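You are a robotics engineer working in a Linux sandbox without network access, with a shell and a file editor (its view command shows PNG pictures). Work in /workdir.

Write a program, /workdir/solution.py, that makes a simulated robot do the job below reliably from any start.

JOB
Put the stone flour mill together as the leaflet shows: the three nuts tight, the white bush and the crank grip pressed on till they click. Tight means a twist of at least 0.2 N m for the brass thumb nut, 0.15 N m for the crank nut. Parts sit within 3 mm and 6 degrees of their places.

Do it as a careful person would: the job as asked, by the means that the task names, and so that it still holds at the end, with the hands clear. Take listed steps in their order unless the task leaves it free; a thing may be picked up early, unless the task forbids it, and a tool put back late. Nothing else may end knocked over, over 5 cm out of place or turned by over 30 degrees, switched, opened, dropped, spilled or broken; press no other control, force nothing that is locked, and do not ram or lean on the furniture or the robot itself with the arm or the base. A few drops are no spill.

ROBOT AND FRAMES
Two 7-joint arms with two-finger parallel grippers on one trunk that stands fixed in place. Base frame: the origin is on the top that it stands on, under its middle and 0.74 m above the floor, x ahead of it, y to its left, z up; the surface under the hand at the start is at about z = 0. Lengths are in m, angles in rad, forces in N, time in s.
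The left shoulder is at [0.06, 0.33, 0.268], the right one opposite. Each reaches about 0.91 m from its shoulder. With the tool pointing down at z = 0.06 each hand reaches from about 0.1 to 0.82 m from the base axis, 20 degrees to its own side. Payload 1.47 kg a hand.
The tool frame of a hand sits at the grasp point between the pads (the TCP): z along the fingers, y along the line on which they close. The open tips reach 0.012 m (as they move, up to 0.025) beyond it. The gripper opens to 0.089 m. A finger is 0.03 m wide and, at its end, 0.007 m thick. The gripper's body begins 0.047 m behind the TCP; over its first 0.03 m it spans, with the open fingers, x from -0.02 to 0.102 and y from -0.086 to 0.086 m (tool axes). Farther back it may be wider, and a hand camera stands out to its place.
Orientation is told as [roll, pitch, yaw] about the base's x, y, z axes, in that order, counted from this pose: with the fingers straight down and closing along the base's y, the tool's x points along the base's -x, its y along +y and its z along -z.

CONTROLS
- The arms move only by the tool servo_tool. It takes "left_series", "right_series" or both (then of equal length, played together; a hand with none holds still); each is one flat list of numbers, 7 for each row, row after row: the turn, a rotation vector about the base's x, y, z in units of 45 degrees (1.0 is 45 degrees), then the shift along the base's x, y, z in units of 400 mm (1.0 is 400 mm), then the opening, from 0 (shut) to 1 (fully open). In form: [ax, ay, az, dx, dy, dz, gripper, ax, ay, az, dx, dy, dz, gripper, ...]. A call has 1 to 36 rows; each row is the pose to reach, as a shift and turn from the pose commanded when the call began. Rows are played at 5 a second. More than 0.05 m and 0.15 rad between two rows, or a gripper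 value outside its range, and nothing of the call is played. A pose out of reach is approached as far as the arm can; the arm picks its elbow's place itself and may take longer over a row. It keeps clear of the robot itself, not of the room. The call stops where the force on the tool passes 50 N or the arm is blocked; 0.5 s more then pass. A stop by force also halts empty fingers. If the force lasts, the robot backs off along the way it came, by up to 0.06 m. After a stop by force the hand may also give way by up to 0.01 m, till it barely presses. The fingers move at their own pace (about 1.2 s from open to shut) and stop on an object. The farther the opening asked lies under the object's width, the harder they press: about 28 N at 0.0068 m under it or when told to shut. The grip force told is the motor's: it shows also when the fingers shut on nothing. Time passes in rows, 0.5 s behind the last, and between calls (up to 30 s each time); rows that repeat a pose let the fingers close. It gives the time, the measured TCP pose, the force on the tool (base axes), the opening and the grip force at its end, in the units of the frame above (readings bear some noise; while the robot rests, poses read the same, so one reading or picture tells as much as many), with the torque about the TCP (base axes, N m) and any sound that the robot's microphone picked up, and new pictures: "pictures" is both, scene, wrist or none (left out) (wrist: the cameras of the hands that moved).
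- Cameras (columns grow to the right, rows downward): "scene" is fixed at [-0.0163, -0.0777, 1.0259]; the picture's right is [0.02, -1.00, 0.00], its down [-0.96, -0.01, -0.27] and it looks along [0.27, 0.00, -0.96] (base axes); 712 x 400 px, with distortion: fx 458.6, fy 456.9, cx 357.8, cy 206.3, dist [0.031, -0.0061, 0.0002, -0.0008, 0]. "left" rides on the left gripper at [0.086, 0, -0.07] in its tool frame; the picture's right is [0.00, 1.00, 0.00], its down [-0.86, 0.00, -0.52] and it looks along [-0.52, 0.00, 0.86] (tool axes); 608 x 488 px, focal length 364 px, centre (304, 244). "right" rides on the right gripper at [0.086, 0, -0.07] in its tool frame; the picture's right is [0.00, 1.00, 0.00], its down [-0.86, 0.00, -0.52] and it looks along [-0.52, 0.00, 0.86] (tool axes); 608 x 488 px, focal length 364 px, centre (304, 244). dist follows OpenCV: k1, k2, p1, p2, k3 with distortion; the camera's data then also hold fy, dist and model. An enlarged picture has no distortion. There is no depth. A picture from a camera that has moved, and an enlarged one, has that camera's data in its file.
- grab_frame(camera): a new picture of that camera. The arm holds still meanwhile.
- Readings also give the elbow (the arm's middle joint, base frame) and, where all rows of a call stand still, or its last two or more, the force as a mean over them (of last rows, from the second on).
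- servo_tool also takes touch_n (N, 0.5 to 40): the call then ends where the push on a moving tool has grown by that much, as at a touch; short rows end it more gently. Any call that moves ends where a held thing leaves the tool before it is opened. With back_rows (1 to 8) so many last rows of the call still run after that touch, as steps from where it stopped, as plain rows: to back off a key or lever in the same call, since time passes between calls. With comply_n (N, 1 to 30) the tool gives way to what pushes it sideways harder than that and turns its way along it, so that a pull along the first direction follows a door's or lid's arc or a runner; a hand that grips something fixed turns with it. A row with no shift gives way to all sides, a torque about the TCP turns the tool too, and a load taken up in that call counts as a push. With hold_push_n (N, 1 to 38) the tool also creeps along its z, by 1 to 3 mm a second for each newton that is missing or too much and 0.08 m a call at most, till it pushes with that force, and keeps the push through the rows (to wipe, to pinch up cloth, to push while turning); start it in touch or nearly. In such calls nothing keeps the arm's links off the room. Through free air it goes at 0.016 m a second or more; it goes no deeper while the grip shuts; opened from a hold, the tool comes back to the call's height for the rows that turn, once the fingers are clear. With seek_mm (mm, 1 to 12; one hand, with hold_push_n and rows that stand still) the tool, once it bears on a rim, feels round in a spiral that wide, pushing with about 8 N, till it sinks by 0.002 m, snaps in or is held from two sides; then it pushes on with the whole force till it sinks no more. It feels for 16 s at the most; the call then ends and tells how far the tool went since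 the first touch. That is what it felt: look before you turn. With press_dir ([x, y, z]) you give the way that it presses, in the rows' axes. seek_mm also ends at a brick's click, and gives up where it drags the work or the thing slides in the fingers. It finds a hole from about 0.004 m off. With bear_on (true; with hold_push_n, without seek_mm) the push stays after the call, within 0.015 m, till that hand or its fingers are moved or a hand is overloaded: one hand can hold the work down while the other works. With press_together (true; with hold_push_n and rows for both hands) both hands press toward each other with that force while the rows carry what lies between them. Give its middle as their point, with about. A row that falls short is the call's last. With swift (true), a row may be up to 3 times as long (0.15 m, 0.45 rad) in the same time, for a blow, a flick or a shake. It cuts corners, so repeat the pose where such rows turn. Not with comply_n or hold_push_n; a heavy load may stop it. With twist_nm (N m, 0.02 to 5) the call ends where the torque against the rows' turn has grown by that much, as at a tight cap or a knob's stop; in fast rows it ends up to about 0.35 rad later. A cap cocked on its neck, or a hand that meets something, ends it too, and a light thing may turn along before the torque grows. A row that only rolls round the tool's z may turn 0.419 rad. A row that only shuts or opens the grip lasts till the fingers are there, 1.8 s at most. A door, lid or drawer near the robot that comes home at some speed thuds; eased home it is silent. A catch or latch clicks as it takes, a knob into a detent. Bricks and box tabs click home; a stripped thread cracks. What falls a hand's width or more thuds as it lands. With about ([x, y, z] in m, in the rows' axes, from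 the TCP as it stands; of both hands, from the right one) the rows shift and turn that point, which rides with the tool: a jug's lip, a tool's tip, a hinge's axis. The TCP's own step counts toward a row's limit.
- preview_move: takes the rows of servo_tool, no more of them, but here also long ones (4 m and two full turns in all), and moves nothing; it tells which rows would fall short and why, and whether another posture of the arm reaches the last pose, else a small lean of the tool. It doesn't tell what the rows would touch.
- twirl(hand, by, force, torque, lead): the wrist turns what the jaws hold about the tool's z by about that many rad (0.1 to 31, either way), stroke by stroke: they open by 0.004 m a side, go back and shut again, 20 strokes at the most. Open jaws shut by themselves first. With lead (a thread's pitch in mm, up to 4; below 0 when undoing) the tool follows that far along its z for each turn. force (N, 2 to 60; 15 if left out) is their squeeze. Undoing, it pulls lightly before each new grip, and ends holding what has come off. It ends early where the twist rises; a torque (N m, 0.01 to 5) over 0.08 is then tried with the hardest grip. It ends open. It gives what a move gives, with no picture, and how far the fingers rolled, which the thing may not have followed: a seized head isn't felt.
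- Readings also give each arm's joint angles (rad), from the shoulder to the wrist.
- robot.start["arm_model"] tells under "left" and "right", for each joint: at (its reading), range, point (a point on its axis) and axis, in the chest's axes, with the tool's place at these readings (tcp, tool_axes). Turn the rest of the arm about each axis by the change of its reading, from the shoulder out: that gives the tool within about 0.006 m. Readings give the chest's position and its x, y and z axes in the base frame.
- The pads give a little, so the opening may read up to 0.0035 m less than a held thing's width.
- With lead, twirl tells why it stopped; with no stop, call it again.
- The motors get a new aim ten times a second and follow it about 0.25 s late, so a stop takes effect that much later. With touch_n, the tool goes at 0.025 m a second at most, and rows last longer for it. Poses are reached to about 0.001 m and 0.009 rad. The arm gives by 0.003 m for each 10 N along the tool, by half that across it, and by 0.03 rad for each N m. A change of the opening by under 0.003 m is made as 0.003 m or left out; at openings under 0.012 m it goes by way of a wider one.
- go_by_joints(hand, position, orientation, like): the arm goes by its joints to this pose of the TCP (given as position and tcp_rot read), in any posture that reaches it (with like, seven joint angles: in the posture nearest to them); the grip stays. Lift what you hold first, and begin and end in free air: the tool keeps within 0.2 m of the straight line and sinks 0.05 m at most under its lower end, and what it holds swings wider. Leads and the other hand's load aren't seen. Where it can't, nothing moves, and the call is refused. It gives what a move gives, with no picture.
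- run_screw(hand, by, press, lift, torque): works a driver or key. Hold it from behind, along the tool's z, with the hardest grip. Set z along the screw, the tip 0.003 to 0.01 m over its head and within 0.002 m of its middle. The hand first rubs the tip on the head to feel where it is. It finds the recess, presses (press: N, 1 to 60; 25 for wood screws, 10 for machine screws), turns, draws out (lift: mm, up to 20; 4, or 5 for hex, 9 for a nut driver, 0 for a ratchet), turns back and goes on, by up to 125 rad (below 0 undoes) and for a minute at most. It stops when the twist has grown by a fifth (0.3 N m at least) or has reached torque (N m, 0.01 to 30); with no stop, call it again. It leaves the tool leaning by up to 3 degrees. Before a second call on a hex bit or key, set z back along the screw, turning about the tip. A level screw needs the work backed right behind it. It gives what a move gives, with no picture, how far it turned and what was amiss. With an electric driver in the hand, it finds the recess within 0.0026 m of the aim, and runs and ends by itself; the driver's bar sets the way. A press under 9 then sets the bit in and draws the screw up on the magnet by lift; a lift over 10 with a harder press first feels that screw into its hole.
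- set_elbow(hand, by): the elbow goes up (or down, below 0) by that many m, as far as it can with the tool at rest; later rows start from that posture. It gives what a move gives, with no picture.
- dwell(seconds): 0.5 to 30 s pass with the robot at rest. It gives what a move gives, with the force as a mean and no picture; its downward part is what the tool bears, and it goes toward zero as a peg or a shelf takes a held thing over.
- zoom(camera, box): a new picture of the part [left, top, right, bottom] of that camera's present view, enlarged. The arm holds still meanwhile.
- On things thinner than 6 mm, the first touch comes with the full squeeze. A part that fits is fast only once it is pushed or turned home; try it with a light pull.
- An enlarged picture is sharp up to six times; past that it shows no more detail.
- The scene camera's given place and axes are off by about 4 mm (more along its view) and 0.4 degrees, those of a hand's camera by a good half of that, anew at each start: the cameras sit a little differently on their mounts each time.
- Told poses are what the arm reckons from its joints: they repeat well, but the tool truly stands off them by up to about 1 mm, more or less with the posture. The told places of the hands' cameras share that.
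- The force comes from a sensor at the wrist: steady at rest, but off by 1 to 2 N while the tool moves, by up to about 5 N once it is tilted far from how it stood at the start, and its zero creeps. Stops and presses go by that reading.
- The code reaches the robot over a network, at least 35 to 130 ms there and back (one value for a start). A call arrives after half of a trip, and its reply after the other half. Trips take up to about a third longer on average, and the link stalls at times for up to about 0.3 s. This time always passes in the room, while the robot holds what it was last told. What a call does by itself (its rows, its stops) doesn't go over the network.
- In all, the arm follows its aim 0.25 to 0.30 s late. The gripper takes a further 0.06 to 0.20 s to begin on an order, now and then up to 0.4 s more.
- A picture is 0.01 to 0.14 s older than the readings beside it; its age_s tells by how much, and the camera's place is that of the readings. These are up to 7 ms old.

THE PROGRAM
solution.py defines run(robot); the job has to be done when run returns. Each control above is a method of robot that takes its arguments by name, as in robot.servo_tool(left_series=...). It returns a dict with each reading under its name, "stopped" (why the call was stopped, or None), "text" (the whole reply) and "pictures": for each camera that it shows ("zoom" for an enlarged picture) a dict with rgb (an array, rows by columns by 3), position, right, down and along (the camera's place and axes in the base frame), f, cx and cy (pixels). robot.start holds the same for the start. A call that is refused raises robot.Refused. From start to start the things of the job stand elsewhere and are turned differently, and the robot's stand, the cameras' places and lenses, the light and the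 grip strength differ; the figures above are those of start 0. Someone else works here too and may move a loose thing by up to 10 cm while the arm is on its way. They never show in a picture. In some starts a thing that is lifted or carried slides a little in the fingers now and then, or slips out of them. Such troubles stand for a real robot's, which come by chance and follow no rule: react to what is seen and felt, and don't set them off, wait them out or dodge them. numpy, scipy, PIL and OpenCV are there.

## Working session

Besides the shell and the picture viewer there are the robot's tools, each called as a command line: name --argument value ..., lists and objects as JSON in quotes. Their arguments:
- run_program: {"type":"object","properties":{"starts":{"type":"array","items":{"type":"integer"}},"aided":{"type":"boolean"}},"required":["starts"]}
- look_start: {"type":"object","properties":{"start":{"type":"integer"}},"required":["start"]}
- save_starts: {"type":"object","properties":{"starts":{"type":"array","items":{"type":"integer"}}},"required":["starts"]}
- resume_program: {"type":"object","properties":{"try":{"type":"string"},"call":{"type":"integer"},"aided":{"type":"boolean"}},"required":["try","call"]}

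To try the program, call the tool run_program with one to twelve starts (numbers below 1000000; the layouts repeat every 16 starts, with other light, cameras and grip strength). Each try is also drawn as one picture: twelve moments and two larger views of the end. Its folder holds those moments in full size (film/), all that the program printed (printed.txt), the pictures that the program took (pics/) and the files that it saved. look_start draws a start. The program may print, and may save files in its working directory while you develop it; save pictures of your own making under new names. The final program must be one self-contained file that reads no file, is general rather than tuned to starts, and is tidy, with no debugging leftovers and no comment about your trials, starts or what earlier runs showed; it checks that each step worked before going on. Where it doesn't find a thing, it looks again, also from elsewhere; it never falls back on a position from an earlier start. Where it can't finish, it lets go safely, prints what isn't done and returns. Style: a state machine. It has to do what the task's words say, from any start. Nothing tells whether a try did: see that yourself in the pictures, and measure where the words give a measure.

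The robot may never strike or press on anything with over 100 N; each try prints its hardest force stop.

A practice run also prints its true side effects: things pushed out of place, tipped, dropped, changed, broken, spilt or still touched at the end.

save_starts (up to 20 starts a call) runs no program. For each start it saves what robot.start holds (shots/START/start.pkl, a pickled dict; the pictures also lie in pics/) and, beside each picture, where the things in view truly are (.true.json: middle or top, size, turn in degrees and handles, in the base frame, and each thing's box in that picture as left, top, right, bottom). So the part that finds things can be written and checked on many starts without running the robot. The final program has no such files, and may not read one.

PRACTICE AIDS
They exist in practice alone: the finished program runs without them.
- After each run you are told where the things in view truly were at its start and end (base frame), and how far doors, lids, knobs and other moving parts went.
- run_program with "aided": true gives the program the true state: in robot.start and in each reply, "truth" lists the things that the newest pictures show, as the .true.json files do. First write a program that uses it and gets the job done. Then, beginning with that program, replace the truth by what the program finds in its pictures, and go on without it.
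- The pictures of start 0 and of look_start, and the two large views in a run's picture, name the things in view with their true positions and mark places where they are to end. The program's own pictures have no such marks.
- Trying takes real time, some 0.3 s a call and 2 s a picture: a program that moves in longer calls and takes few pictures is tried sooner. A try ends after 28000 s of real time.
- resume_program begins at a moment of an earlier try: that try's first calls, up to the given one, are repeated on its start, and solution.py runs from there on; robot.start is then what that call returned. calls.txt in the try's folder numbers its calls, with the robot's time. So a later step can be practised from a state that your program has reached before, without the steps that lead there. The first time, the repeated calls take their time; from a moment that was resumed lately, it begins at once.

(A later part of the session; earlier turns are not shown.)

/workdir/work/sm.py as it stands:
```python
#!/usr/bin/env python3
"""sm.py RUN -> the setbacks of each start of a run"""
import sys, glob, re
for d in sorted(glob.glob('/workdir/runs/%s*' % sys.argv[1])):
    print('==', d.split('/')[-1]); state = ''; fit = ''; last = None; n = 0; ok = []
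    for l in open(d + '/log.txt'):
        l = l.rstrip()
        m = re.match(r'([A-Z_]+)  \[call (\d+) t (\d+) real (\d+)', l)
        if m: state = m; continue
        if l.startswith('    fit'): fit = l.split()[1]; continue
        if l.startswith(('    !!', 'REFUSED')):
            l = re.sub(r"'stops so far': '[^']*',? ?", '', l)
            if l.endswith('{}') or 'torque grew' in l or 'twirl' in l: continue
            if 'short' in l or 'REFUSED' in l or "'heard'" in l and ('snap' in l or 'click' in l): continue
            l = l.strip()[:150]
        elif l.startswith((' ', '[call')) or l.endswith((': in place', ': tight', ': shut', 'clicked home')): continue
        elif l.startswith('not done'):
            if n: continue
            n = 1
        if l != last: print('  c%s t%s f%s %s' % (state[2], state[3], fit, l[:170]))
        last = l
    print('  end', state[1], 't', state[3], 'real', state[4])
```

run_program --starts '[72,73,74,75,76,77,78,79,80,81,82,83]'

```text
start 72: the program ran to its end; ended at 1228 s after 677 calls; force stops 0; side effects: none; picture: runs/035_start72/film.png
truly, at the start (base frame, m): mill base middle [0.366, 0.172, 0.06], turned -89.0 degrees; flour drawer middle [0.145, -0.162, 0.017], turned -114.0 degrees; cork pad middle [0.249, 0.068, 0.004], turned -82.0 degrees; bed stone middle [0.143, 0.237, 0.008], turned -118.0 degrees; stone spring middle [0.2, 0.217, 0.008], turned 132.0 degrees; runner stone middle [0.259, 0.166, 0.01], turned 95.0 degrees; stone casing middle [0.171, 0.457, 0.026], turned -124.0 degrees; mill pillar middle [0.413, 0.031, 0.027], turned 16.0 degrees; mill pillar middle [0.47, -0.032, 0.027], turned 89.0 degrees; mill bridge middle [0.328, 0.408, 0.004], turned 160.0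 degrees; grain hopper middle [0.117, -0.002, 0.028], turned 116.0 degrees; hopper lid middle [0.483, 0.131, 0.007], turned 83.0 degrees; drive shaft middle [0.5, 0.225, 0.062], turned -105.0 degrees; mill crank middle [0.298, -0.056, 0.013], turned 161.0 degrees; crank washer middle [0.442, 0.461, 0.003], turned -50.0 degrees; brass thumb nut middle [0.335, 0.004, 0.009], turned 142.0 degrees
truly, at the end (base frame, m): mill base middle [0.366, 0.172, 0.06], turned -89.0 degrees; flour drawer middle [0.345, 0.171, 0.026], turned -89.0 degrees; stone casing middle [0.366, 0.173, 0.073], turned -138.0 degrees; mill pillar middle [0.367, 0.118, 0.073], turned 18.0 degrees; mill bridge middle [0.366, 0.172, 0.104], turned 92.0 degrees; grain hopper middle [0.366, 0.172, 0.13], turned 162.0 degrees; hopper lid middle [0.366, 0.171, 0.159], turned 88.0 degrees; drive shaft middle [0.366, 0.171, 0.141], turned 24.0 degrees; mill crank middle [0.367, 0.136, 0.188], turned -89.0 degrees; crank washer middle [0.366, 0.171, 0.186], turned -49.0 degrees; brass thumb nut middle [0.367, 0.118, 0.116], turned 129.0 degrees; shaft bush middle [0.366, 0.171, 0.166], turned -32.0 degrees; crank nut middle [0.366, 0.17, 0.197], turned 50.0 degrees; crank grip middle [0.368, 0.098, 0.202], turned 9.0 degrees; docker frame middle [0.333, 0.736, 0.088], turned -90.0 degrees; axle nut middle [0.236, 0.725, 0.009], turned -90.0 degrees

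start 73: the program ran to its end; ended at 1320 s after 728 calls; force stops 0; side effects: none; picture: runs/035_start73/film.png
truly, at the start (base frame, m): mill base middle [0.284, 0.123, 0.06], turned -85.0 degrees; flour drawer middle [0.15, -0.087, 0.017], turned 150.0 degrees; cork pad middle [0.271, -0.038, 0.004], turned -85.0 degrees; bed stone middle [0.373, 0.294, 0.008], turned -40.0 degrees; stone spring middle [0.194, 0.134, 0.008], turned 142.0 degrees; runner stone middle [0.483, 0.313, 0.01], turned -174.0 degrees; stone casing middle [0.247, 0.359, 0.026], turned 128.0 degrees; mill pillar middle [0.518, -0.094, 0.027], turned 150.0 degrees; mill pillar middle [0.089, 0.087, 0.027], turned 124.0 degrees; mill bridge middle [0.612, 0.293, 0.004], turned 146.0 degrees; grain hopper middle [0.388, 0.153, 0.028], turned -163.0 degrees; hopper lid middle [0.47, 0.033, 0.007], turned 12.0 degrees; drive shaft middle [0.499, 0.138, 0.062], turned -56.0 degrees; mill crank middle [0.453, -0.069, 0.013], turned 107.0 degrees; crank washer middle [0.133, 0.175, 0.003], turned -59.0 degrees; brass thumb nut middle [0.34, -0.153, 0.009], turned 130.0 degrees
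truly, at the end (base frame, m): mill base middle [0.284, 0.123, 0.06], turned -85.0 degrees; flour drawer middle [0.264, 0.12, 0.026], turned -85.0 degrees; stone casing middle [0.285, 0.123, 0.073], turned 148.0 degrees; mill pillar middle [0.279, 0.176, 0.073], turned -175.0 degrees; mill pillar middle [0.289, 0.069, 0.073], turned 114.0 degrees; mill bridge middle [0.284, 0.123, 0.104], turned 95.0 degrees; grain hopper middle [0.284, 0.122, 0.13], turned 173.0 degrees; hopper lid middle [0.284, 0.122, 0.159], turned 65.0 degrees; drive shaft middle [0.284, 0.122, 0.141], turned 86.0 degrees; mill crank middle [0.286, 0.086, 0.188], turned -87.0 degrees; crank washer middle [0.284, 0.122, 0.186], turned 175.0 degrees; brass thumb nut middle [0.289, 0.069, 0.116], turned 123.0 degrees; brass thumb nut middle [0.279, 0.176, 0.116], turned 72.0 degrees; shaft bush middle [0.284, 0.122, 0.166], turned 50.0 degrees; crank nut middle [0.284, 0.121, 0.197], turned -117.0 degrees; crank grip middle [0.288, 0.049, 0.202], turned -117.0 degrees

start 74: the program ran to its end; ended at 1291 s after 675 calls; force stops 0; side effects: none; picture: runs/035_start74/film.png
truly, at the start (base frame, m): mill base middle [0.339, 0.04, 0.06], turned 153.0 degrees; flour drawer middle [0.273, -0.085, 0.017], turned -90.0 degrees; cork pad middle [0.482, 0.234, 0.004], turned 94.0 degrees; bed stone middle [0.215, 0.185, 0.008], turned 15.0 degrees; stone spring middle [0.215, 0.013, 0.008], turned 168.0 degrees; runner stone middle [0.455, -0.097, 0.01], turned -6.0 degrees; stone casing middle [0.211, 0.306, 0.026], turned -99.0 degrees; mill pillar middle [0.289, 0.179, 0.027], turned 103.0 degrees; mill pillar middle [0.292, -0.172, 0.027], turned 179.0 degrees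; mill bridge middle [0.656, 0.267, 0.004], turned 117.0 degrees; grain hopper middle [0.164, -0.124, 0.028], turned -10.0 degrees; hopper lid middle [0.388, -0.22, 0.007], turned 40.0 degrees; drive shaft middle [0.498, 0.099, 0.062], turned -83.0 degrees; mill crank middle [0.411, -0.322, 0.013], turned 45.0 degrees; crank washer middle [0.37, 0.311, 0.003], turned 136.0 degrees; brass thumb nut middle [0.462, -0.156, 0.009], turned -28.0 degrees
truly, at the end (base frame, m): mill base middle [0.339, 0.039, 0.06], turned 153.0 degrees; stone casing middle [0.339, 0.04, 0.073], turned -116.0 degrees; mill pillar middle [0.291, 0.064, 0.073], turned 91.0 degrees; mill pillar middle [0.387, 0.015, 0.073], turned -162.0 degrees; mill bridge middle [0.339, 0.039, 0.104], turned 152.0 degrees; grain hopper middle [0.339, 0.04, 0.13], turned 23.0 degrees; hopper lid middle [0.339, 0.04, 0.159], turned 56.0 degrees; drive shaft middle [0.339, 0.04, 0.141], turned -34.0 degrees; mill crank middle [0.307, 0.056, 0.188], turned 153.0 degrees; crank washer middle [0.339, 0.04, 0.186], turned 151.0 degrees; brass thumb nut middle [0.387, 0.015, 0.116], turned -5.0 degrees; brass thumb nut middle [0.291, 0.064, 0.116], turned -55.0 degrees; shaft bush middle [0.339, 0.04, 0.166], turned 173.0 degrees; crank nut middle [0.338, 0.04, 0.197], turned -17.0 degrees; crank grip middle [0.274, 0.073, 0.202], turned -31.0 degrees; warmer pane middle [0.255, -0.67, 0.054], turned -90.0 degrees

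start 75: the program ran to its end; ended at 1460 s after 795 calls; force stops 0; side effects: none; picture: runs/035_start75/film.png
truly, at the start (base frame, m): mill base middle [0.084, -0.158, 0.06], turned -153.0 degrees; flour drawer middle [0.242, -0.098, 0.017], turned -81.0 degrees; cork pad middle [0.382, -0.035, 0.004], turned -75.0 degrees; bed stone middle [0.615, 0.354, 0.008], turned 162.0 degrees; stone spring middle [0.315, 0.414, 0.008], turned 125.0 degrees; runner stone middle [0.165, 0.257, 0.01], turned -152.0 degrees; stone casing middle [0.296, 0.195, 0.026], turned 91.0 degrees; mill pillar middle [0.473, -0.046, 0.027], turned 66.0 degrees; mill pillar middle [0.217, -0.294, 0.027], turned 147.0 degrees; mill bridge middle [0.467, 0.262, 0.004], turned -86.0 degrees; grain hopper middle [0.259, 0.106, 0.028], turned 78.0 degrees; hopper lid middle [0.304, -0.231, 0.007], turned -179.0 degrees; drive shaft middle [0.471, 0.017, 0.062], turned -123.0 degrees; mill crank middle [0.462, -0.135, 0.013], turned -45.0 degrees; crank washer middle [0.451, 0.108, 0.003], turned 37.0 degrees; brass thumb nut middle [0.387, -0.262, 0.009], turned -69.0 degrees
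truly, at the end (base frame, m): mill base middle [0.219, -0.109, 0.06], turned -161.0 degrees; flour drawer middle [0.213, -0.089, 0.026], turned -161.0 degrees; stone casing middle [0.218, -0.109, 0.073], turned 50.0 degrees; mill pillar middle [0.27, -0.091, 0.073], turned 24.0 degrees; mill pillar middle [0.168, -0.126, 0.073], turned 136.0 degrees; mill bridge middle [0.219, -0.109, 0.104], turned -161.0 degrees; grain hopper middle [0.22, -0.109, 0.13], turned 67.0 degrees; hopper lid middle [0.22, -0.11, 0.159], turned 173.0 degrees; mill crank middle [0.247, -0.133, 0.188], turned -42.0 degrees; crank washer middle [0.22, -0.11, 0.186], turned 37.0 degrees; brass thumb nut middle [0.27, -0.091, 0.116], turned -61.0 degrees; shaft bush middle [0.22, -0.11, 0.166], turned -121.0 degrees; crank nut middle [0.221, -0.11, 0.197], turned 116.0 degrees; crank grip middle [0.275, -0.158, 0.202], turned 17.0 degrees; warmer pane middle [0.255, -0.67, 0.054], turned -90.0 degrees; heat dial middle [0.137, -0.61, 0.008], turned -65.0 degrees
not done: the crank grip is not made fast

start 76: the program ran to its end; ended at 992 s after 540 calls; force stops 0; side effects: none; picture: runs/035_start76/film.png
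truly, at the start (base frame, m): mill base middle [0.324, -0.069, 0.06], turned -97.0 degrees; flour drawer middle [0.291, -0.469, 0.017], turned 58.0 degrees; cork pad middle [0.179, 0.013, 0.004], turned 72.0 degrees; bed stone middle [0.359, 0.292, 0.008], turned -123.0 degrees; stone spring middle [0.508, 0.127, 0.008], turned 38.0 degrees; runner stone middle [0.67, 0.087, 0.01], turned -133.0 degrees; stone casing middle [0.498, 0.304, 0.026], turned -87.0 degrees; mill pillar middle [0.159, -0.144, 0.027], turned -12.0 degrees; mill pillar middle [0.245, -0.195, 0.027], turned -156.0 degrees; mill bridge middle [0.551, 0.034, 0.004], turned 97.0 degrees; grain hopper middle [0.456, -0.123, 0.028], turned 179.0 degrees; hopper lid middle [0.433, -0.417, 0.007], turned 157.0 degrees; drive shaft middle [0.469, -0.012, 0.062], turned -83.0 degrees; mill crank middle [0.414, -0.254, 0.013], turned -78.0 degrees; crank washer middle [0.307, 0.107, 0.003], turned -93.0 degrees; brass thumb nut middle [0.14, -0.095, 0.009], turned 145.0 degrees
truly, at the end (base frame, m): mill base middle [0.324, -0.069, 0.06], turned -97.0 degrees; flour drawer middle [0.304, -0.067, 0.026], turned -97.0 degrees; stone casing middle [0.324, -0.07, 0.073], turned -139.0 degrees; mill pillar middle [0.318, -0.123, 0.073], turned -163.0 degrees; hopper lid middle [0.326, -0.22, 0.007], turned -55.0 degrees; mill crank middle [0.414, -0.254, 0.013], turned -78.0 degrees; shaft bush middle [0.21, -0.34, 0.008], turned 119.0 degrees; corner post middle [0.237, -0.66, 0.073], turned -90.0 degrees; warmer pane middle [0.255, -0.77, 0.054], turned -90.0 degrees; heat dial middle [0.137, -0.71, 0.008], turned -65.0 degrees; corner post middle [0.287, -0.66, 0.073], turned -90.0 degrees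; warmer pane middle [0.3, -0.77, 0.054], turned -90.0 degrees; corner post middle [0.337, -0.66, 0.073], turned -90.0 degrees; warmer pane middle [0.345, -0.77, 0.054], turned -90.0 degrees; end disc middle [0.238, 0.6, 0.004], turned -90.0 degrees; pane holder middle [0.322, -0.77, 0.012], turned -90.0 degrees
not done: the lid is not fitted

start 77: the program ran to its end; ended at 846 s after 499 calls; force stops 0; side effects: none; picture: runs/035_start77/film.png
truly, at the start (base frame, m): mill base middle [0.297, 0.095, 0.06], turned -88.0 degrees; flour drawer middle [0.097, -0.114, 0.017], turned -5.0 degrees; cork pad middle [0.143, 0.247, 0.004], turned -101.0 degrees; bed stone middle [0.27, 0.33, 0.008], turned -149.0 degrees; runner stone middle [0.263, 0.433, 0.01], turned -168.0 degrees; stone casing middle [0.36, 0.241, 0.026], turned -47.0 degrees; mill pillar middle [0.131, -0.012, 0.027], turned -167.0 degrees; mill pillar middle [0.33, -0.136, 0.027], turned -87.0 degrees; mill bridge middle [0.524, 0.182, 0.004], turned -109.0 degrees; grain hopper middle [0.325, -0.05, 0.028], turned 31.0 degrees; hopper lid middle [0.192, 0.081, 0.007], turned -37.0 degrees; drive shaft middle [0.422, 0.153, 0.062], turned -81.0 degrees; mill crank middle [0.359, -0.23, 0.013], turned 104.0 degrees; crank washer middle [0.477, 0.291, 0.003], turned -90.0 degrees; brass thumb nut middle [0.413, -0.064, 0.009], turned 98.0 degrees; brass thumb nut middle [0.116, 0.044, 0.009], turned 18.0 degrees
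truly, at the end (base frame, m): mill base middle [0.297, 0.095, 0.06], turned -88.0 degrees; flour drawer middle [0.277, 0.095, 0.026], turned -88.0 degrees; runner stone middle [0.297, 0.095, 0.085], turned 92.0 degrees; stone casing middle [0.297, 0.096, 0.073], turned -45.0 degrees; mill pillar middle [0.299, 0.041, 0.073], turned 121.0 degrees; mill pillar middle [0.295, 0.149, 0.074], turned -68.0 degrees; mill bridge middle [0.297, 0.095, 0.104], turned 92.0 degrees; grain hopper middle [0.325, -0.05, 0.028], turned 31.0 degrees; hopper lid middle [0.217, -0.073, 0.007], turned -37.0 degrees; drive shaft middle [0.422, 0.153, 0.062], turned -81.0 degrees; mill crank middle [0.359, -0.23, 0.013], turned 104.0 degrees; crank washer middle [0.477, 0.291, 0.003], turned -90.0 degrees; brass thumb nut middle [0.299, 0.041, 0.116], turned 73.0 degrees; brass thumb nut middle [0.088, 0.067, 0.009], turned 79.0 degrees; crank nut middle [0.041, 0.105, 0.009], turned -179.0 degrees; crank grip middle [0.401, 0.458, 0.012], turned 60.0 degrees
not done: the brass nut is not fitted

start 78: the program ran to its end; ended at 1031 s after 592 calls; force stops 0; side effects: none; picture: runs/035_start78/film.png
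truly, at the start (base frame, m): mill base middle [0.35, -0.088, 0.06], turned -96.0 degrees; flour drawer middle [0.406, -0.312, 0.017], turned 83.0 degrees; cork pad middle [0.312, 0.153, 0.004], turned -38.0 degrees; bed stone middle [0.067, 0.086, 0.008], turned 146.0 degrees; stone spring middle [0.416, 0.108, 0.008], turned 147.0 degrees; runner stone middle [0.348, 0.262, 0.01], turned -165.0 degrees; stone casing middle [0.46, 0.299, 0.026], turned -32.0 degrees; mill pillar middle [0.17, -0.031, 0.027], turned 77.0 degrees; mill pillar middle [0.369, -0.229, 0.027], turned 133.0 degrees; mill bridge middle [0.575, 0.064, 0.004], turned -159.0 degrees; grain hopper middle [0.209, -0.106, 0.028], turned 28.0 degrees; hopper lid middle [0.337, -0.462, 0.007], turned 39.0 degrees; drive shaft middle [0.457, -0.01, 0.062], turned -106.0 degrees; crank washer middle [0.377, 0.088, 0.003], turned 59.0 degrees; brass thumb nut middle [0.092, -0.205, 0.009], turned 58.0 degrees; brass thumb nut middle [0.302, -0.374, 0.009], turned 86.0 degrees
truly, at the end (base frame, m): mill base middle [0.35, -0.088, 0.06], turned -96.0 degrees; flour drawer middle [0.33, -0.087, 0.026], turned -96.0 degrees; stone casing middle [0.35, -0.089, 0.073], turned -83.0 degrees; mill pillar middle [0.355, -0.035, 0.073], turned 41.0 degrees; mill pillar middle [0.344, -0.143, 0.073], turned 141.0 degrees; mill bridge middle [0.35, -0.089, 0.104], turned 84.0 degrees; grain hopper middle [0.35, -0.089, 0.13], turned 98.0 degrees; hopper lid middle [0.35, -0.089, 0.159], turned 107.0 degrees; drive shaft middle [0.35, -0.088, 0.141], turned -96.0 degrees; mill crank middle [0.156, -0.398, 0.013], turned -105.0 degrees; crank washer middle [0.377, 0.088, 0.003], turned 59.0 degrees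; brass thumb nut middle [0.355, -0.035, 0.116], turned 57.0 degrees; brass thumb nut middle [0.344, -0.142, 0.116], turned 100.0 degrees; shaft bush middle [0.35, -0.089, 0.166], turned -11.0 degrees; crank nut middle [0.591, 0.154, 0.009], turned 132.0 degrees; crank grip middle [0.427, 0.19, 0.012], turned -81.0 degrees
not done: the crank is not fitted

start 79: the program ran to its end; ended at 1092 s after 628 calls; force stops 0; side effects: none; picture: runs/035_start79/film.png
truly, at the start (base frame, m): mill base middle [0.197, -0.001, 0.06], turned 178.0 degrees; flour drawer middle [0.4, -0.277, 0.017], turned -79.0 degrees; cork pad middle [0.415, 0.288, 0.004], turned 142.0 degrees; bed stone middle [0.325, 0.262, 0.008], turned -49.0 degrees; stone spring middle [0.215, 0.281, 0.008], turned 70.0 degrees; runner stone middle [0.33, 0.389, 0.01], turned -117.0 degrees; stone casing middle [0.212, 0.135, 0.026], turned 19.0 degrees; mill pillar middle [0.268, -0.095, 0.027], turned -137.0 degrees; mill pillar middle [0.295, -0.327, 0.027], turned -63.0 degrees; mill bridge middle [0.607, 0.215, 0.004], turned 8.0 degrees; grain hopper middle [0.338, -0.133, 0.028], turned 119.0 degrees; hopper lid middle [0.098, -0.163, 0.007], turned 139.0 degrees; drive shaft middle [0.404, -0.045, 0.062], turned -84.0 degrees; mill crank middle [0.423, 0.093, 0.013], turned 139.0 degrees; crank washer middle [0.294, 0.099, 0.003], turned -86.0 degrees; brass thumb nut middle [0.479, -0.101, 0.009], turned -168.0 degrees
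truly, at the end (base frame, m): mill base middle [0.197, -0.001, 0.06], turned 178.0 degrees; runner stone middle [0.197, -0.001, 0.085], turned -173.0 degrees; stone casing middle [0.197, -0.001, 0.073], turned -8.0 degrees; mill pillar middle [0.251, -0.003, 0.073], turned -5.0 degrees; mill bridge middle [0.197, -0.001, 0.104], turned -2.0 degrees; grain hopper middle [0.197, -0.002, 0.13], turned 102.0 degrees; hopper lid middle [0.197, -0.001, 0.159], turned 126.0 degrees; mill crank middle [0.172, 0.025, 0.185], turned 133.0 degrees; crank washer middle [0.196, -0.001, 0.187], turned -59.0 degrees; brass thumb nut middle [0.251, -0.003, 0.116], turned 165.0 degrees; brass thumb nut middle [0.143, 0.001, 0.116], turned -82.0 degrees; shaft bush middle [0.197, -0.001, 0.166], turned 133.0 degrees; crank nut middle [0.196, -0.001, 0.203], turned -108.0 degrees; crank grip middle [0.5, 0.301, 0.012], turned 104.0 degrees; warmer pane middle [0.255, -0.67, 0.054], turned -90.0 degrees; heat dial middle [0.137, -0.61, 0.008], turned -65.0 degrees
not done: the crank nut is not made fast

start 80: the program ran to its end; ended at 1208 s after 637 calls; force stops 0; side effects: none; picture: runs/035_start80/film.png
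truly, at the start (base frame, m): mill base middle [0.313, 0.021, 0.06], turned 7.0 degrees; flour drawer middle [0.187, -0.285, 0.017], turned -141.0 degrees; cork pad middle [0.133, 0.039, 0.004], turned 16.0 degrees; bed stone middle [0.173, 0.271, 0.008], turned -176.0 degrees; stone spring middle [0.182, 0.167, 0.008], turned 134.0 degrees; runner stone middle [0.103, 0.164, 0.01], turned -118.0 degrees; stone casing middle [0.588, 0.067, 0.026], turned -161.0 degrees; mill pillar middle [0.32, -0.136, 0.027], turned 153.0 degrees; mill pillar middle [0.317, -0.077, 0.027], turned 51.0 degrees; mill bridge middle [0.481, 0.043, 0.004], turned 79.0 degrees; grain hopper middle [0.375, -0.322, 0.028], turned -171.0 degrees; hopper lid middle [0.319, -0.222, 0.007], turned 124.0 degrees; drive shaft middle [0.377, 0.125, 0.062], turned -120.0 degrees; mill crank middle [0.413, -0.182, 0.013], turned -87.0 degrees; crank washer middle [0.453, 0.235, 0.003], turned -80.0 degrees; brass thumb nut middle [0.075, -0.087, 0.009], turned 62.0 degrees
truly, at the end (base frame, m): mill base middle [0.313, 0.021, 0.06], turned 7.0 degrees; flour drawer middle [0.316, 0.001, 0.026], turned 6.0 degrees; stone casing middle [0.313, 0.021, 0.073], turned -154.0 degrees; mill pillar middle [0.259, 0.015, 0.073], turned 175.0 degrees; mill pillar middle [0.366, 0.027, 0.073], turned 58.0 degrees; mill bridge middle [0.313, 0.021, 0.104], turned 7.0 degrees; grain hopper middle [0.313, 0.022, 0.13], turned -119.0 degrees; hopper lid middle [0.313, 0.021, 0.159], turned 161.0 degrees; mill crank middle [0.349, 0.026, 0.188], turned 8.0 degrees; crank washer middle [0.314, 0.021, 0.186], turned -126.0 degrees; brass thumb nut middle [0.259, 0.015, 0.116], turned 11.0 degrees; brass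 thumb nut middle [0.366, 0.027, 0.116], turned -74.0 degrees; shaft bush middle [0.313, 0.021, 0.166], turned -116.0 degrees; crank nut middle [0.314, 0.021, 0.197], turned 32.0 degrees; crank grip middle [0.385, 0.032, 0.202], turned 54.0 degrees; warmer pane middle [0.255, -0.72, 0.054], turned -90.0 degrees

start 81: the program ran to its end; ended at 1415 s after 787 calls; force stops 0; side effects: none; picture: runs/035_start81/film.png
truly, at the start (base frame, m): mill base middle [0.359, 0.024, 0.06], turned -86.0 degrees; flour drawer middle [0.121, -0.011, 0.017], turned 88.0 degrees; cork pad middle [0.183, 0.135, 0.004], turned 169.0 degrees; bed stone middle [0.049, 0.16, 0.008], turned -69.0 degrees; stone spring middle [0.426, 0.338, 0.008], turned -161.0 degrees; runner stone middle [0.579, 0.12, 0.01], turned 179.0 degrees; stone casing middle [0.308, 0.233, 0.026], turned -158.0 degrees; mill pillar middle [0.279, -0.079, 0.027], turned 80.0 degrees; mill pillar middle [0.494, -0.041, 0.027], turned -86.0 degrees; mill bridge middle [0.264, 0.35, 0.004], turned -2.0 degrees; grain hopper middle [0.48, 0.156, 0.028], turned 150.0 degrees; hopper lid middle [0.425, -0.242, 0.007], turned -95.0 degrees; drive shaft middle [0.453, 0.065, 0.062], turned -77.0 degrees; mill crank middle [0.302, -0.166, 0.013], turned 43.0 degrees; crank washer middle [0.443, 0.423, 0.003], turned -1.0 degrees; brass thumb nut middle [0.262, 0.044, 0.009], turned 31.0 degrees
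truly, at the end (base frame, m): mill base middle [0.359, 0.024, 0.06], turned -86.0 degrees; flour drawer middle [0.339, 0.023, 0.026], turned -86.0 degrees; stone casing middle [0.36, 0.025, 0.073], turned 176.0 degrees; mill pillar middle [0.363, -0.03, 0.073], turned 100.0 degrees; mill pillar middle [0.356, 0.079, 0.073], turned 7.0 degrees; mill bridge middle [0.359, 0.025, 0.104], turned 94.0 degrees; grain hopper middle [0.359, 0.025, 0.13], turned 155.0 degrees; hopper lid middle [0.359, 0.024, 0.159], turned -56.0 degrees; drive shaft middle [0.359, 0.024, 0.141], turned 87.0 degrees; mill crank middle [0.362, -0.012, 0.188], turned -86.0 degrees; crank washer middle [0.359, 0.023, 0.186], turned 117.0 degrees; brass thumb nut middle [0.363, -0.029, 0.116], turned 57.0 degrees; brass thumb nut middle [0.355, 0.078, 0.116], turned 20.0 degrees; shaft bush middle [0.359, 0.024, 0.166], turned 66.0 degrees; crank nut middle [0.359, 0.023, 0.197], turned 41.0 degrees; crank grip middle [0.364, -0.049, 0.202], turned -147.0 degrees

start 82: the program ran to its end; ended at 1301 s after 719 calls; force stops 0; side effects: none; picture: runs/035_start82/film.png
truly, at the start (base frame, m): mill base middle [0.324, 0.064, 0.06], turned -20.0 degrees; flour drawer middle [0.327, -0.062, 0.017], turned -87.0 degrees; cork pad middle [0.333, 0.209, 0.004], turned -18.0 degrees; bed stone middle [0.446, 0.229, 0.008], turned -96.0 degrees; runner stone middle [0.45, -0.051, 0.01], turned -81.0 degrees; stone casing middle [0.198, 0.26, 0.026], turned 26.0 degrees; mill pillar middle [0.134, -0.251, 0.027], turned -5.0 degrees; mill pillar middle [0.144, -0.204, 0.027], turned -9.0 degrees; mill bridge middle [0.48, 0.355, 0.004], turned -73.0 degrees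; grain hopper middle [0.12, 0.001, 0.028], turned 83.0 degrees; hopper lid middle [0.374, -0.192, 0.007], turned -28.0 degrees; drive shaft middle [0.471, 0.11, 0.062], turned -66.0 degrees; mill crank middle [0.411, -0.287, 0.013], turned 156.0 degrees; crank washer middle [0.203, 0.432, 0.003], turned 87.0 degrees; brass thumb nut middle [0.508, -0.298, 0.009], turned 2.0 degrees; brass thumb nut middle [0.161, -0.141, 0.009], turned 153.0 degrees
truly, at the end (base frame, m): mill base middle [0.324, 0.064, 0.06], turned -20.0 degrees; flour drawer middle [0.317, 0.045, 0.026], turned -20.0 degrees; cork pad middle [0.324, 0.064, 0.055], turned -23.0 degrees; bed stone middle [0.324, 0.063, 0.067], turned -131.0 degrees; stone spring middle [0.324, 0.063, 0.067], turned -15.0 degrees; runner stone middle [0.324, 0.064, 0.085], turned 31.0 degrees; stone casing middle [0.324, 0.064, 0.073], turned 49.0 degrees; mill pillar middle [0.273, 0.083, 0.073], turned -26.0 degrees; mill bridge middle [0.324, 0.064, 0.104], turned -21.0 degrees; grain hopper middle [0.324, 0.063, 0.13], turned 96.0 degrees; hopper lid middle [0.325, 0.063, 0.159], turned -19.0 degrees; drive shaft middle [0.325, 0.063, 0.141], turned 32.0 degrees; mill crank middle [0.358, 0.051, 0.188], turned -21.0 degrees; crank washer middle [0.325, 0.063, 0.186], turned 111.0 degrees; brass thumb nut middle [0.273, 0.083, 0.116], turned 48.0 degrees; brass thumb nut middle [0.375, 0.045, 0.116], turned 168.0 degrees

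start 83: the program ran to its end; ended at 1188 s after 648 calls; force stops 0; side effects: none; picture: runs/035_start83/film.png
truly, at the start (base frame, m): mill base middle [0.353, -0.084, 0.06], turned 114.0 degrees; flour drawer middle [0.298, -0.255, 0.017], turned 88.0 degrees; cork pad middle [0.156, 0.273, 0.004], turned 73.0 degrees; bed stone middle [0.163, 0.0, 0.008], turned 26.0 degrees; stone spring middle [0.426, 0.22, 0.008], turned 138.0 degrees; runner stone middle [0.493, 0.283, 0.01], turned -140.0 degrees; stone casing middle [0.416, 0.081, 0.026], turned -83.0 degrees; mill pillar middle [0.429, -0.282, 0.027], turned 139.0 degrees; mill pillar middle [0.387, -0.283, 0.027], turned 53.0 degrees; mill bridge middle [0.546, 0.113, 0.004], turned 44.0 degrees; grain hopper middle [0.115, -0.082, 0.028], turned -1.0 degrees; hopper lid middle [0.188, -0.405, 0.007], turned 26.0 degrees; drive shaft middle [0.477, -0.044, 0.062], turned -64.0 degrees; mill crank middle [0.429, -0.221, 0.013], turned 151.0 degrees; crank washer middle [0.204, 0.141, 0.003], turned -126.0 degrees; brass thumb nut middle [0.214, -0.157, 0.009], turned 72.0 degrees
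truly, at the end (base frame, m): mill base middle [0.301, -0.032, 0.06], turned 120.0 degrees; flour drawer middle [0.318, -0.021, 0.026], turned 120.0 degrees; stone casing middle [0.301, -0.032, 0.073], turned -69.0 degrees; mill pillar middle [0.328, -0.079, 0.073], turned -161.0 degrees; mill pillar middle [0.274, 0.015, 0.073], turned 143.0 degrees; mill bridge middle [0.3, -0.032, 0.104], turned 120.0 degrees; grain hopper middle [0.301, -0.032, 0.13], turned 20.0 degrees; hopper lid middle [0.3, -0.032, 0.159], turned 102.0 degrees; drive shaft middle [0.3, -0.032, 0.141], turned -67.0 degrees; mill crank middle [0.282, -0.001, 0.189], turned 120.0 degrees; crank washer middle [0.3, -0.032, 0.186], turned -157.0 degrees; brass thumb nut middle [0.328, -0.079, 0.116], turned 62.0 degrees; brass thumb nut middle [0.274, 0.015, 0.116], turned -55.0 degrees; shaft bush middle [0.3, -0.032, 0.166], turned -7.0 degrees; crank nut middle [0.3, -0.031, 0.197], turned -108.0 degrees; crank grip middle [0.264, 0.031, 0.203], turned -32.0 degrees
```

```bash
cd /workdir/work; python3 sm.py 035 | cut -c1-150
```

```text
== 035_start72
  c496 t894 f160 washer: it stuck 13 mm over its seat
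  c626 t1154 f197 crank grip: it stuck 13 mm over its seat
  end LEAVE t 1222 real 2832
== 035_start73
  c55 t107 f007 drawer: the spring is not where it was
  c161 t271 f032 !! call 164 servo_tool {'stopped in row 3 (right hand)': 'it sank and bears again, or is held from two sides; the commanded pose is n
  c161 t271 f032 left_position: [0.0806, 0.7495, 0.3502]
  c161 t271 f032 left_tcp_rot: [0.002, 0.0, -1.571]
  c161 t271 f032 left_wrist_force: [0.2, 0.3, 0.4]
  c161 t271 f032 left_mean force: [0.12, 0.29, 0.36]
  c161 t271 f032 left_moment: [-0.04, 0.04, 0.0]
  c161 t271 f032 left_gripper_w
  c311 t531 f086 !! call 314 servo_tool {'stopped in row 3 (left hand)': 'it sank and bears again, or is held from two sides; the commanded pose is no
  c311 t531 f086 left_position: [0.2889, 0.0688, 0.1447]
  c311 t531 f086 left_tcp_rot: [0.005, 0.003, 1.409]
  c311 t531 f086 left_wrist_force: [0.7, 0.3, 0.4]
  c311 t531 f086 left_mean force: [-1.01, 1.47, 7.21]
  c311 t531 f086 left_moment: [-0.04, 0.1, 0.04]
  c311 t531 f086 left_gripper
  c515 t931 f150 !! call 519 servo_tool {'stopped in row 3 (left hand)': 'the held thing left the tool; the commanded pose is now the measured one'}
  c515 t931 f150 washer: could not pick it up: it did not come along
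  c521 t939 f150 washer: the washer is not where it was
  end LEAVE t 1316 real 2785
== 035_start74
  c49 t100 f005 !! call 52 servo_tool {'stopped in row 3 (left hand)': 'it sank and bears again, or is held from two sides; the commanded pose is now 
  c49 t100 f005 left_position: [0.3389, 0.0398, 0.0743]
  c49 t100 f005 left_tcp_rot: [0.003, 0.011, 2.93]
  c49 t100 f005 left_wrist_force: [0.0, -0.1, 1.6]
  c49 t100 f005 left_mean force: [0.23, 1.45, 6.15]
  c49 t100 f005 left_moment: [-0.07, -0.07, 0.01]
  c49 t100 f005 left_grippe
  c187 t350 f054 casing: the casing is not where it was
  c630 t1213 f179 crank grip: it stuck 13 mm over its seat
  end LEAVE t 1283 real 2768
== 035_start75
  c85 t164 f023 !! call 88 servo_tool {'stopped in row 3 (right hand)': 'it sank and bears again, or is held from two sides; the commanded pose is now
  c85 t164 f023 left_position: [0.0804, 0.75, 0.3498]
  c85 t164 f023 left_tcp_rot: [-0.002, 0.0, -1.573]
  c85 t164 f023 left_wrist_force: [0.2, -0.2, 0.5]
  c85 t164 f023 left_mean force: [0.13, -0.23, 0.27]
  c85 t164 f023 left_moment: [0.02, 0.02, 0.0]
  c85 t164 f023 left_gripper_w
  c147 t269 f044 !! call 150 servo_tool {'stopped in row 3 (left hand)': 'it sank and bears again, or is held from two sides; the commanded pose is no
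  c147 t269 f044 left_position: [0.2192, -0.109, 0.0852]
  c147 t269 f044 left_tcp_rot: [0.003, 0.009, 2.447]
  c147 t269 f044 left_wrist_force: [0.2, -0.1, 1.3]
  c147 t269 f044 left_mean force: [-0.66, 1.31, 4.84]
  c147 t269 f044 left_moment: [0.06, 0.02, 0.0]
  c147 t269 f044 left_gripper
  c198 t360 f068 !! call 201 servo_tool {'stopped in row 3 (right hand)': 'it sank and bears again, or is held from two sides; the commanded pose is n
  c198 t360 f068 left_position: [0.08, 0.7499, 0.3499]
  c198 t360 f068 left_tcp_rot: [0.0, 0.002, -1.569]
  c198 t360 f068 left_wrist_force: [0.0, -0.5, 0.2]
  c198 t360 f068 left_mean force: [-0.06, -0.45, 0.21]
  c198 t360 f068 left_moment: [0.04, -0.02, 0.0]
  c198 t360 f068 left_gripper_
  c433 t869 f136 lid: the lid is not where it was
  c659 t1260 f198 crank grip: it stuck 13 mm over its seat
  c666 t1270 f201 crank grip: it stuck 11 mm over its seat
  c673 t1278 f204 crank grip: it stuck 13 mm over its seat
  c696 t1310 f212 crank grip: it stuck 4 mm over its seat
  c712 t1331 f218 crank grip: it stuck 3 mm over its seat
  c733 t1360 f226 crank grip: it stuck 12 mm over its seat
  c747 t1375 f232 crank grip: it stuck 13 mm over its seat
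  c772 t1412 f241 crank grip: could not squeeze the grip home: the jaws closed to 46 mm
  c790 t1453 f241 not done: the crank grip is not made fast
  end LEAVE t 1453 real 3120
== 035_start76
  c355 t697 f109 lid: the lid is not where it was
  c401 t774 f112 !! call 403 go_by_joints {'heard': 'thud', 'stopped (right hand)': 'the held thing left the tool; the commanded pose is now the measu
  c401 t774 f112 lid: could not bring it over the mill and measure both: the right hand did not get there
  c404 t779 f112 lid: the lid is not where it was
  c439 t833 f112 lid: found no way to bring it
  c538 t987 f112 not done: the lid is not fitted
  end LEAVE t 987 real 1653
== 035_start77
  c42 t91 f001 cork pad: the cork pad is not where it was
  c89 t157 f006 !! call 92 servo_tool {'stopped in row 3 (right hand)': 'it sank and bears again, or is held from two sides; the commanded pose is now
  c89 t157 f006 left_position: [0.0802, 0.7502, 0.35]
  c89 t157 f006 left_tcp_rot: [-0.002, -0.004, -1.575]
  c89 t157 f006 left_wrist_force: [-0.6, 0.4, 0.6]
  c89 t157 f006 left_mean force: [-0.43, 0.33, 0.37]
  c89 t157 f006 left_moment: [-0.06, -0.11, -0.01]
  c89 t157 f006 left_gr
  c99 t176 f010 !! call 103 servo_tool {'stopped in row 3 (right hand)': 'the held thing left the tool; the commanded pose is now the measured one'}
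  c99 t176 f010 drawer: could not pick it up: it did not come along
  c105 t183 f010 drawer: the brass nut is not where it was
  c195 t330 f032 bed stone: could not look at a part from close by: the right hand did not get there
  c362 t644 f084 brass nut: found no way to bring it
  c497 t841 f084 not done: the brass nut is not fitted
  end LEAVE t 841 real 1330
== 035_start78
  c437 t803 f138 !! call 454 servo_tool {'stopped in row 1 (right hand)': 'the held thing left the tool; the commanded pose is now the measured one'}
  c455 t825 f138 crank: found no way to bring it
  c590 t1025 f138 not done: the crank is not fitted
  end LEAVE t 1025 real 1827
== 035_start79
  c62 t117 f009 !! call 63 servo_tool {'stopped in row 1 (left hand)': 'the held thing left the tool; the commanded pose is now the measured one'}
  c62 t117 f009 drawer: could not put it on a free spot of the table: the left hand did not get there
  c64 t118 f009 drawer: the casing is not where it was
  c166 t280 f035 !! call 169 servo_tool {'stopped in row 3 (right hand)': 'it sank and bears again, or is held from two sides; the commanded pose is n
  c166 t280 f035 left_position: [0.0807, 0.7496, 0.35]
  c166 t280 f035 left_tcp_rot: [0.0, 0.0, -1.574]
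  c166 t280 f035 left_wrist_force: [0.1, 0.2, 0.2]
  c166 t280 f035 left_mean force: [0.12, 0.21, 0.2]
  c166 t280 f035 left_moment: [-0.03, 0.02, 0.01]
  c166 t280 f035 left_gripper_width
  c503 t904 f149 crank: it does not sit in its place
  c561 t978 f174 crank nut: could not turn a nut tight: the jaws closed to 0 mm
  c625 t1086 f174 not done: the crank nut is not made fast
  end LEAVE t 1086 real 1927
== 035_start80
  c48 t92 f005 !! call 51 servo_tool {'stopped in row 3 (right hand)': 'it sank and bears again, or is held from two sides; the commanded pose is now 
  c48 t92 f005 left_position: [0.0804, 0.749, 0.3495]
  c48 t92 f005 left_tcp_rot: [-0.004, 0.0, -1.572]
  c48 t92 f005 left_wrist_force: [0.0, 0.0, 0.6]
  c48 t92 f005 left_mean force: [0.12, -0.07, 0.46]
  c48 t92 f005 left_moment: [-0.01, 0.0, 0.01]
  c48 t92 f005 left_gripper_
  c137 t239 f037 !! call 140 servo_tool {'stopped in row 3 (right hand)': 'it sank and bears again, or is held from two sides; the commanded pose is n
  c137 t239 f037 left_position: [0.0801, 0.7498, 0.3495]
  c137 t239 f037 left_tcp_rot: [0.0, -0.002, -1.571]
  c137 t239 f037 left_wrist_force: [0.3, 0.2, 0.1]
  c137 t239 f037 left_mean force: [0.22, 0.08, 0.16]
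  c137 t239 f037 left_moment: [-0.05, 0.04, 0.0]
  c137 t239 f037 left_gripper_
  end LEAVE t 1202 real 2719
== 035_start81
  c60 t109 f009 !! call 61 servo_tool {'stopped in row 1 (right hand)': 'the held thing left the tool; the commanded pose is now the measured one'}
  c60 t109 f009 drawer: could not put it on a free spot of the table: the right hand did not get there
  c62 t111 f009 drawer: the brass nut is not where it was
  c245 t420 f069 !! call 248 servo_tool {'stopped in row 3 (left hand)': 'it sank and bears again, or is held from two sides; the commanded pose is no
  c245 t420 f069 left_position: [0.3597, 0.0251, 0.1038]
  c245 t420 f069 left_tcp_rot: [-0.009, -0.005, -2.267]
  c245 t420 f069 left_wrist_force: [0.5, 0.5, 1.8]
  c245 t420 f069 left_mean force: [0.57, -0.45, 8.03]
  c245 t420 f069 left_moment: [0.0, 0.14, -0.01]
  c245 t420 f069 left_grip
  c317 t550 f096 !! call 321 servo_tool {'stopped in row 3 (left hand)': 'the held thing left the tool; the commanded pose is now the measured one'}
  c317 t550 f096 bridge: could not pick it up: it did not come along
  c323 t558 f096 bridge: the bridge is not where it was
  end LEAVE t 1409 real 2976
== 035_start82
  c79 t141 f017 spring: could not pick it up: the jaws closed to 0 mm
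  c85 t149 f018 spring: the spring is not where it was
  c131 t216 f023 !! call 134 servo_tool {'stopped in row 3 (left hand)': 'it sank and bears again, or is held from two sides; the commanded pose is no
  c131 t216 f023 left_position: [0.3228, 0.0642, 0.0853]
  c131 t216 f023 left_tcp_rot: [0.002, 0.005, 2.787]
  c131 t216 f023 left_wrist_force: [-0.6, 0.4, 0.7]
  c131 t216 f023 left_mean force: [-2.78, 1.11, 5.2]
  c131 t216 f023 left_moment: [-0.04, -0.07, 0.0]
  c131 t216 f023 left_grippe
  c239 t397 f068 !! call 242 servo_tool {'stopped in row 1 (left hand)': 'the held thing left the tool; the commanded pose is now the measured one'}
  c438 t781 f134 !! call 441 servo_tool {'stopped in row 3 (left hand)': 'it sank and bears again, or is held from two sides; the commanded pose is no
  c438 t781 f134 left_position: [0.3266, 0.0638, 0.1861]
  c438 t781 f134 left_tcp_rot: [0.018, -0.012, 1.824]
  c438 t781 f134 left_wrist_force: [-1.7, -0.3, 1.1]
  c438 t781 f134 left_mean force: [-2.2, -0.5, 6.84]
  c438 t781 f134 left_moment: [0.05, -0.18, 0.0]
  c438 t781 f134 left_gripp
  c511 t904 f160 crank: it stuck 6 mm over its seat
  c554 t970 f175 washer: it stuck 13 mm over its seat
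  end LEAVE t 1295 real 2899
== 035_start83
  end LEAVE t 1181 real 2743
```

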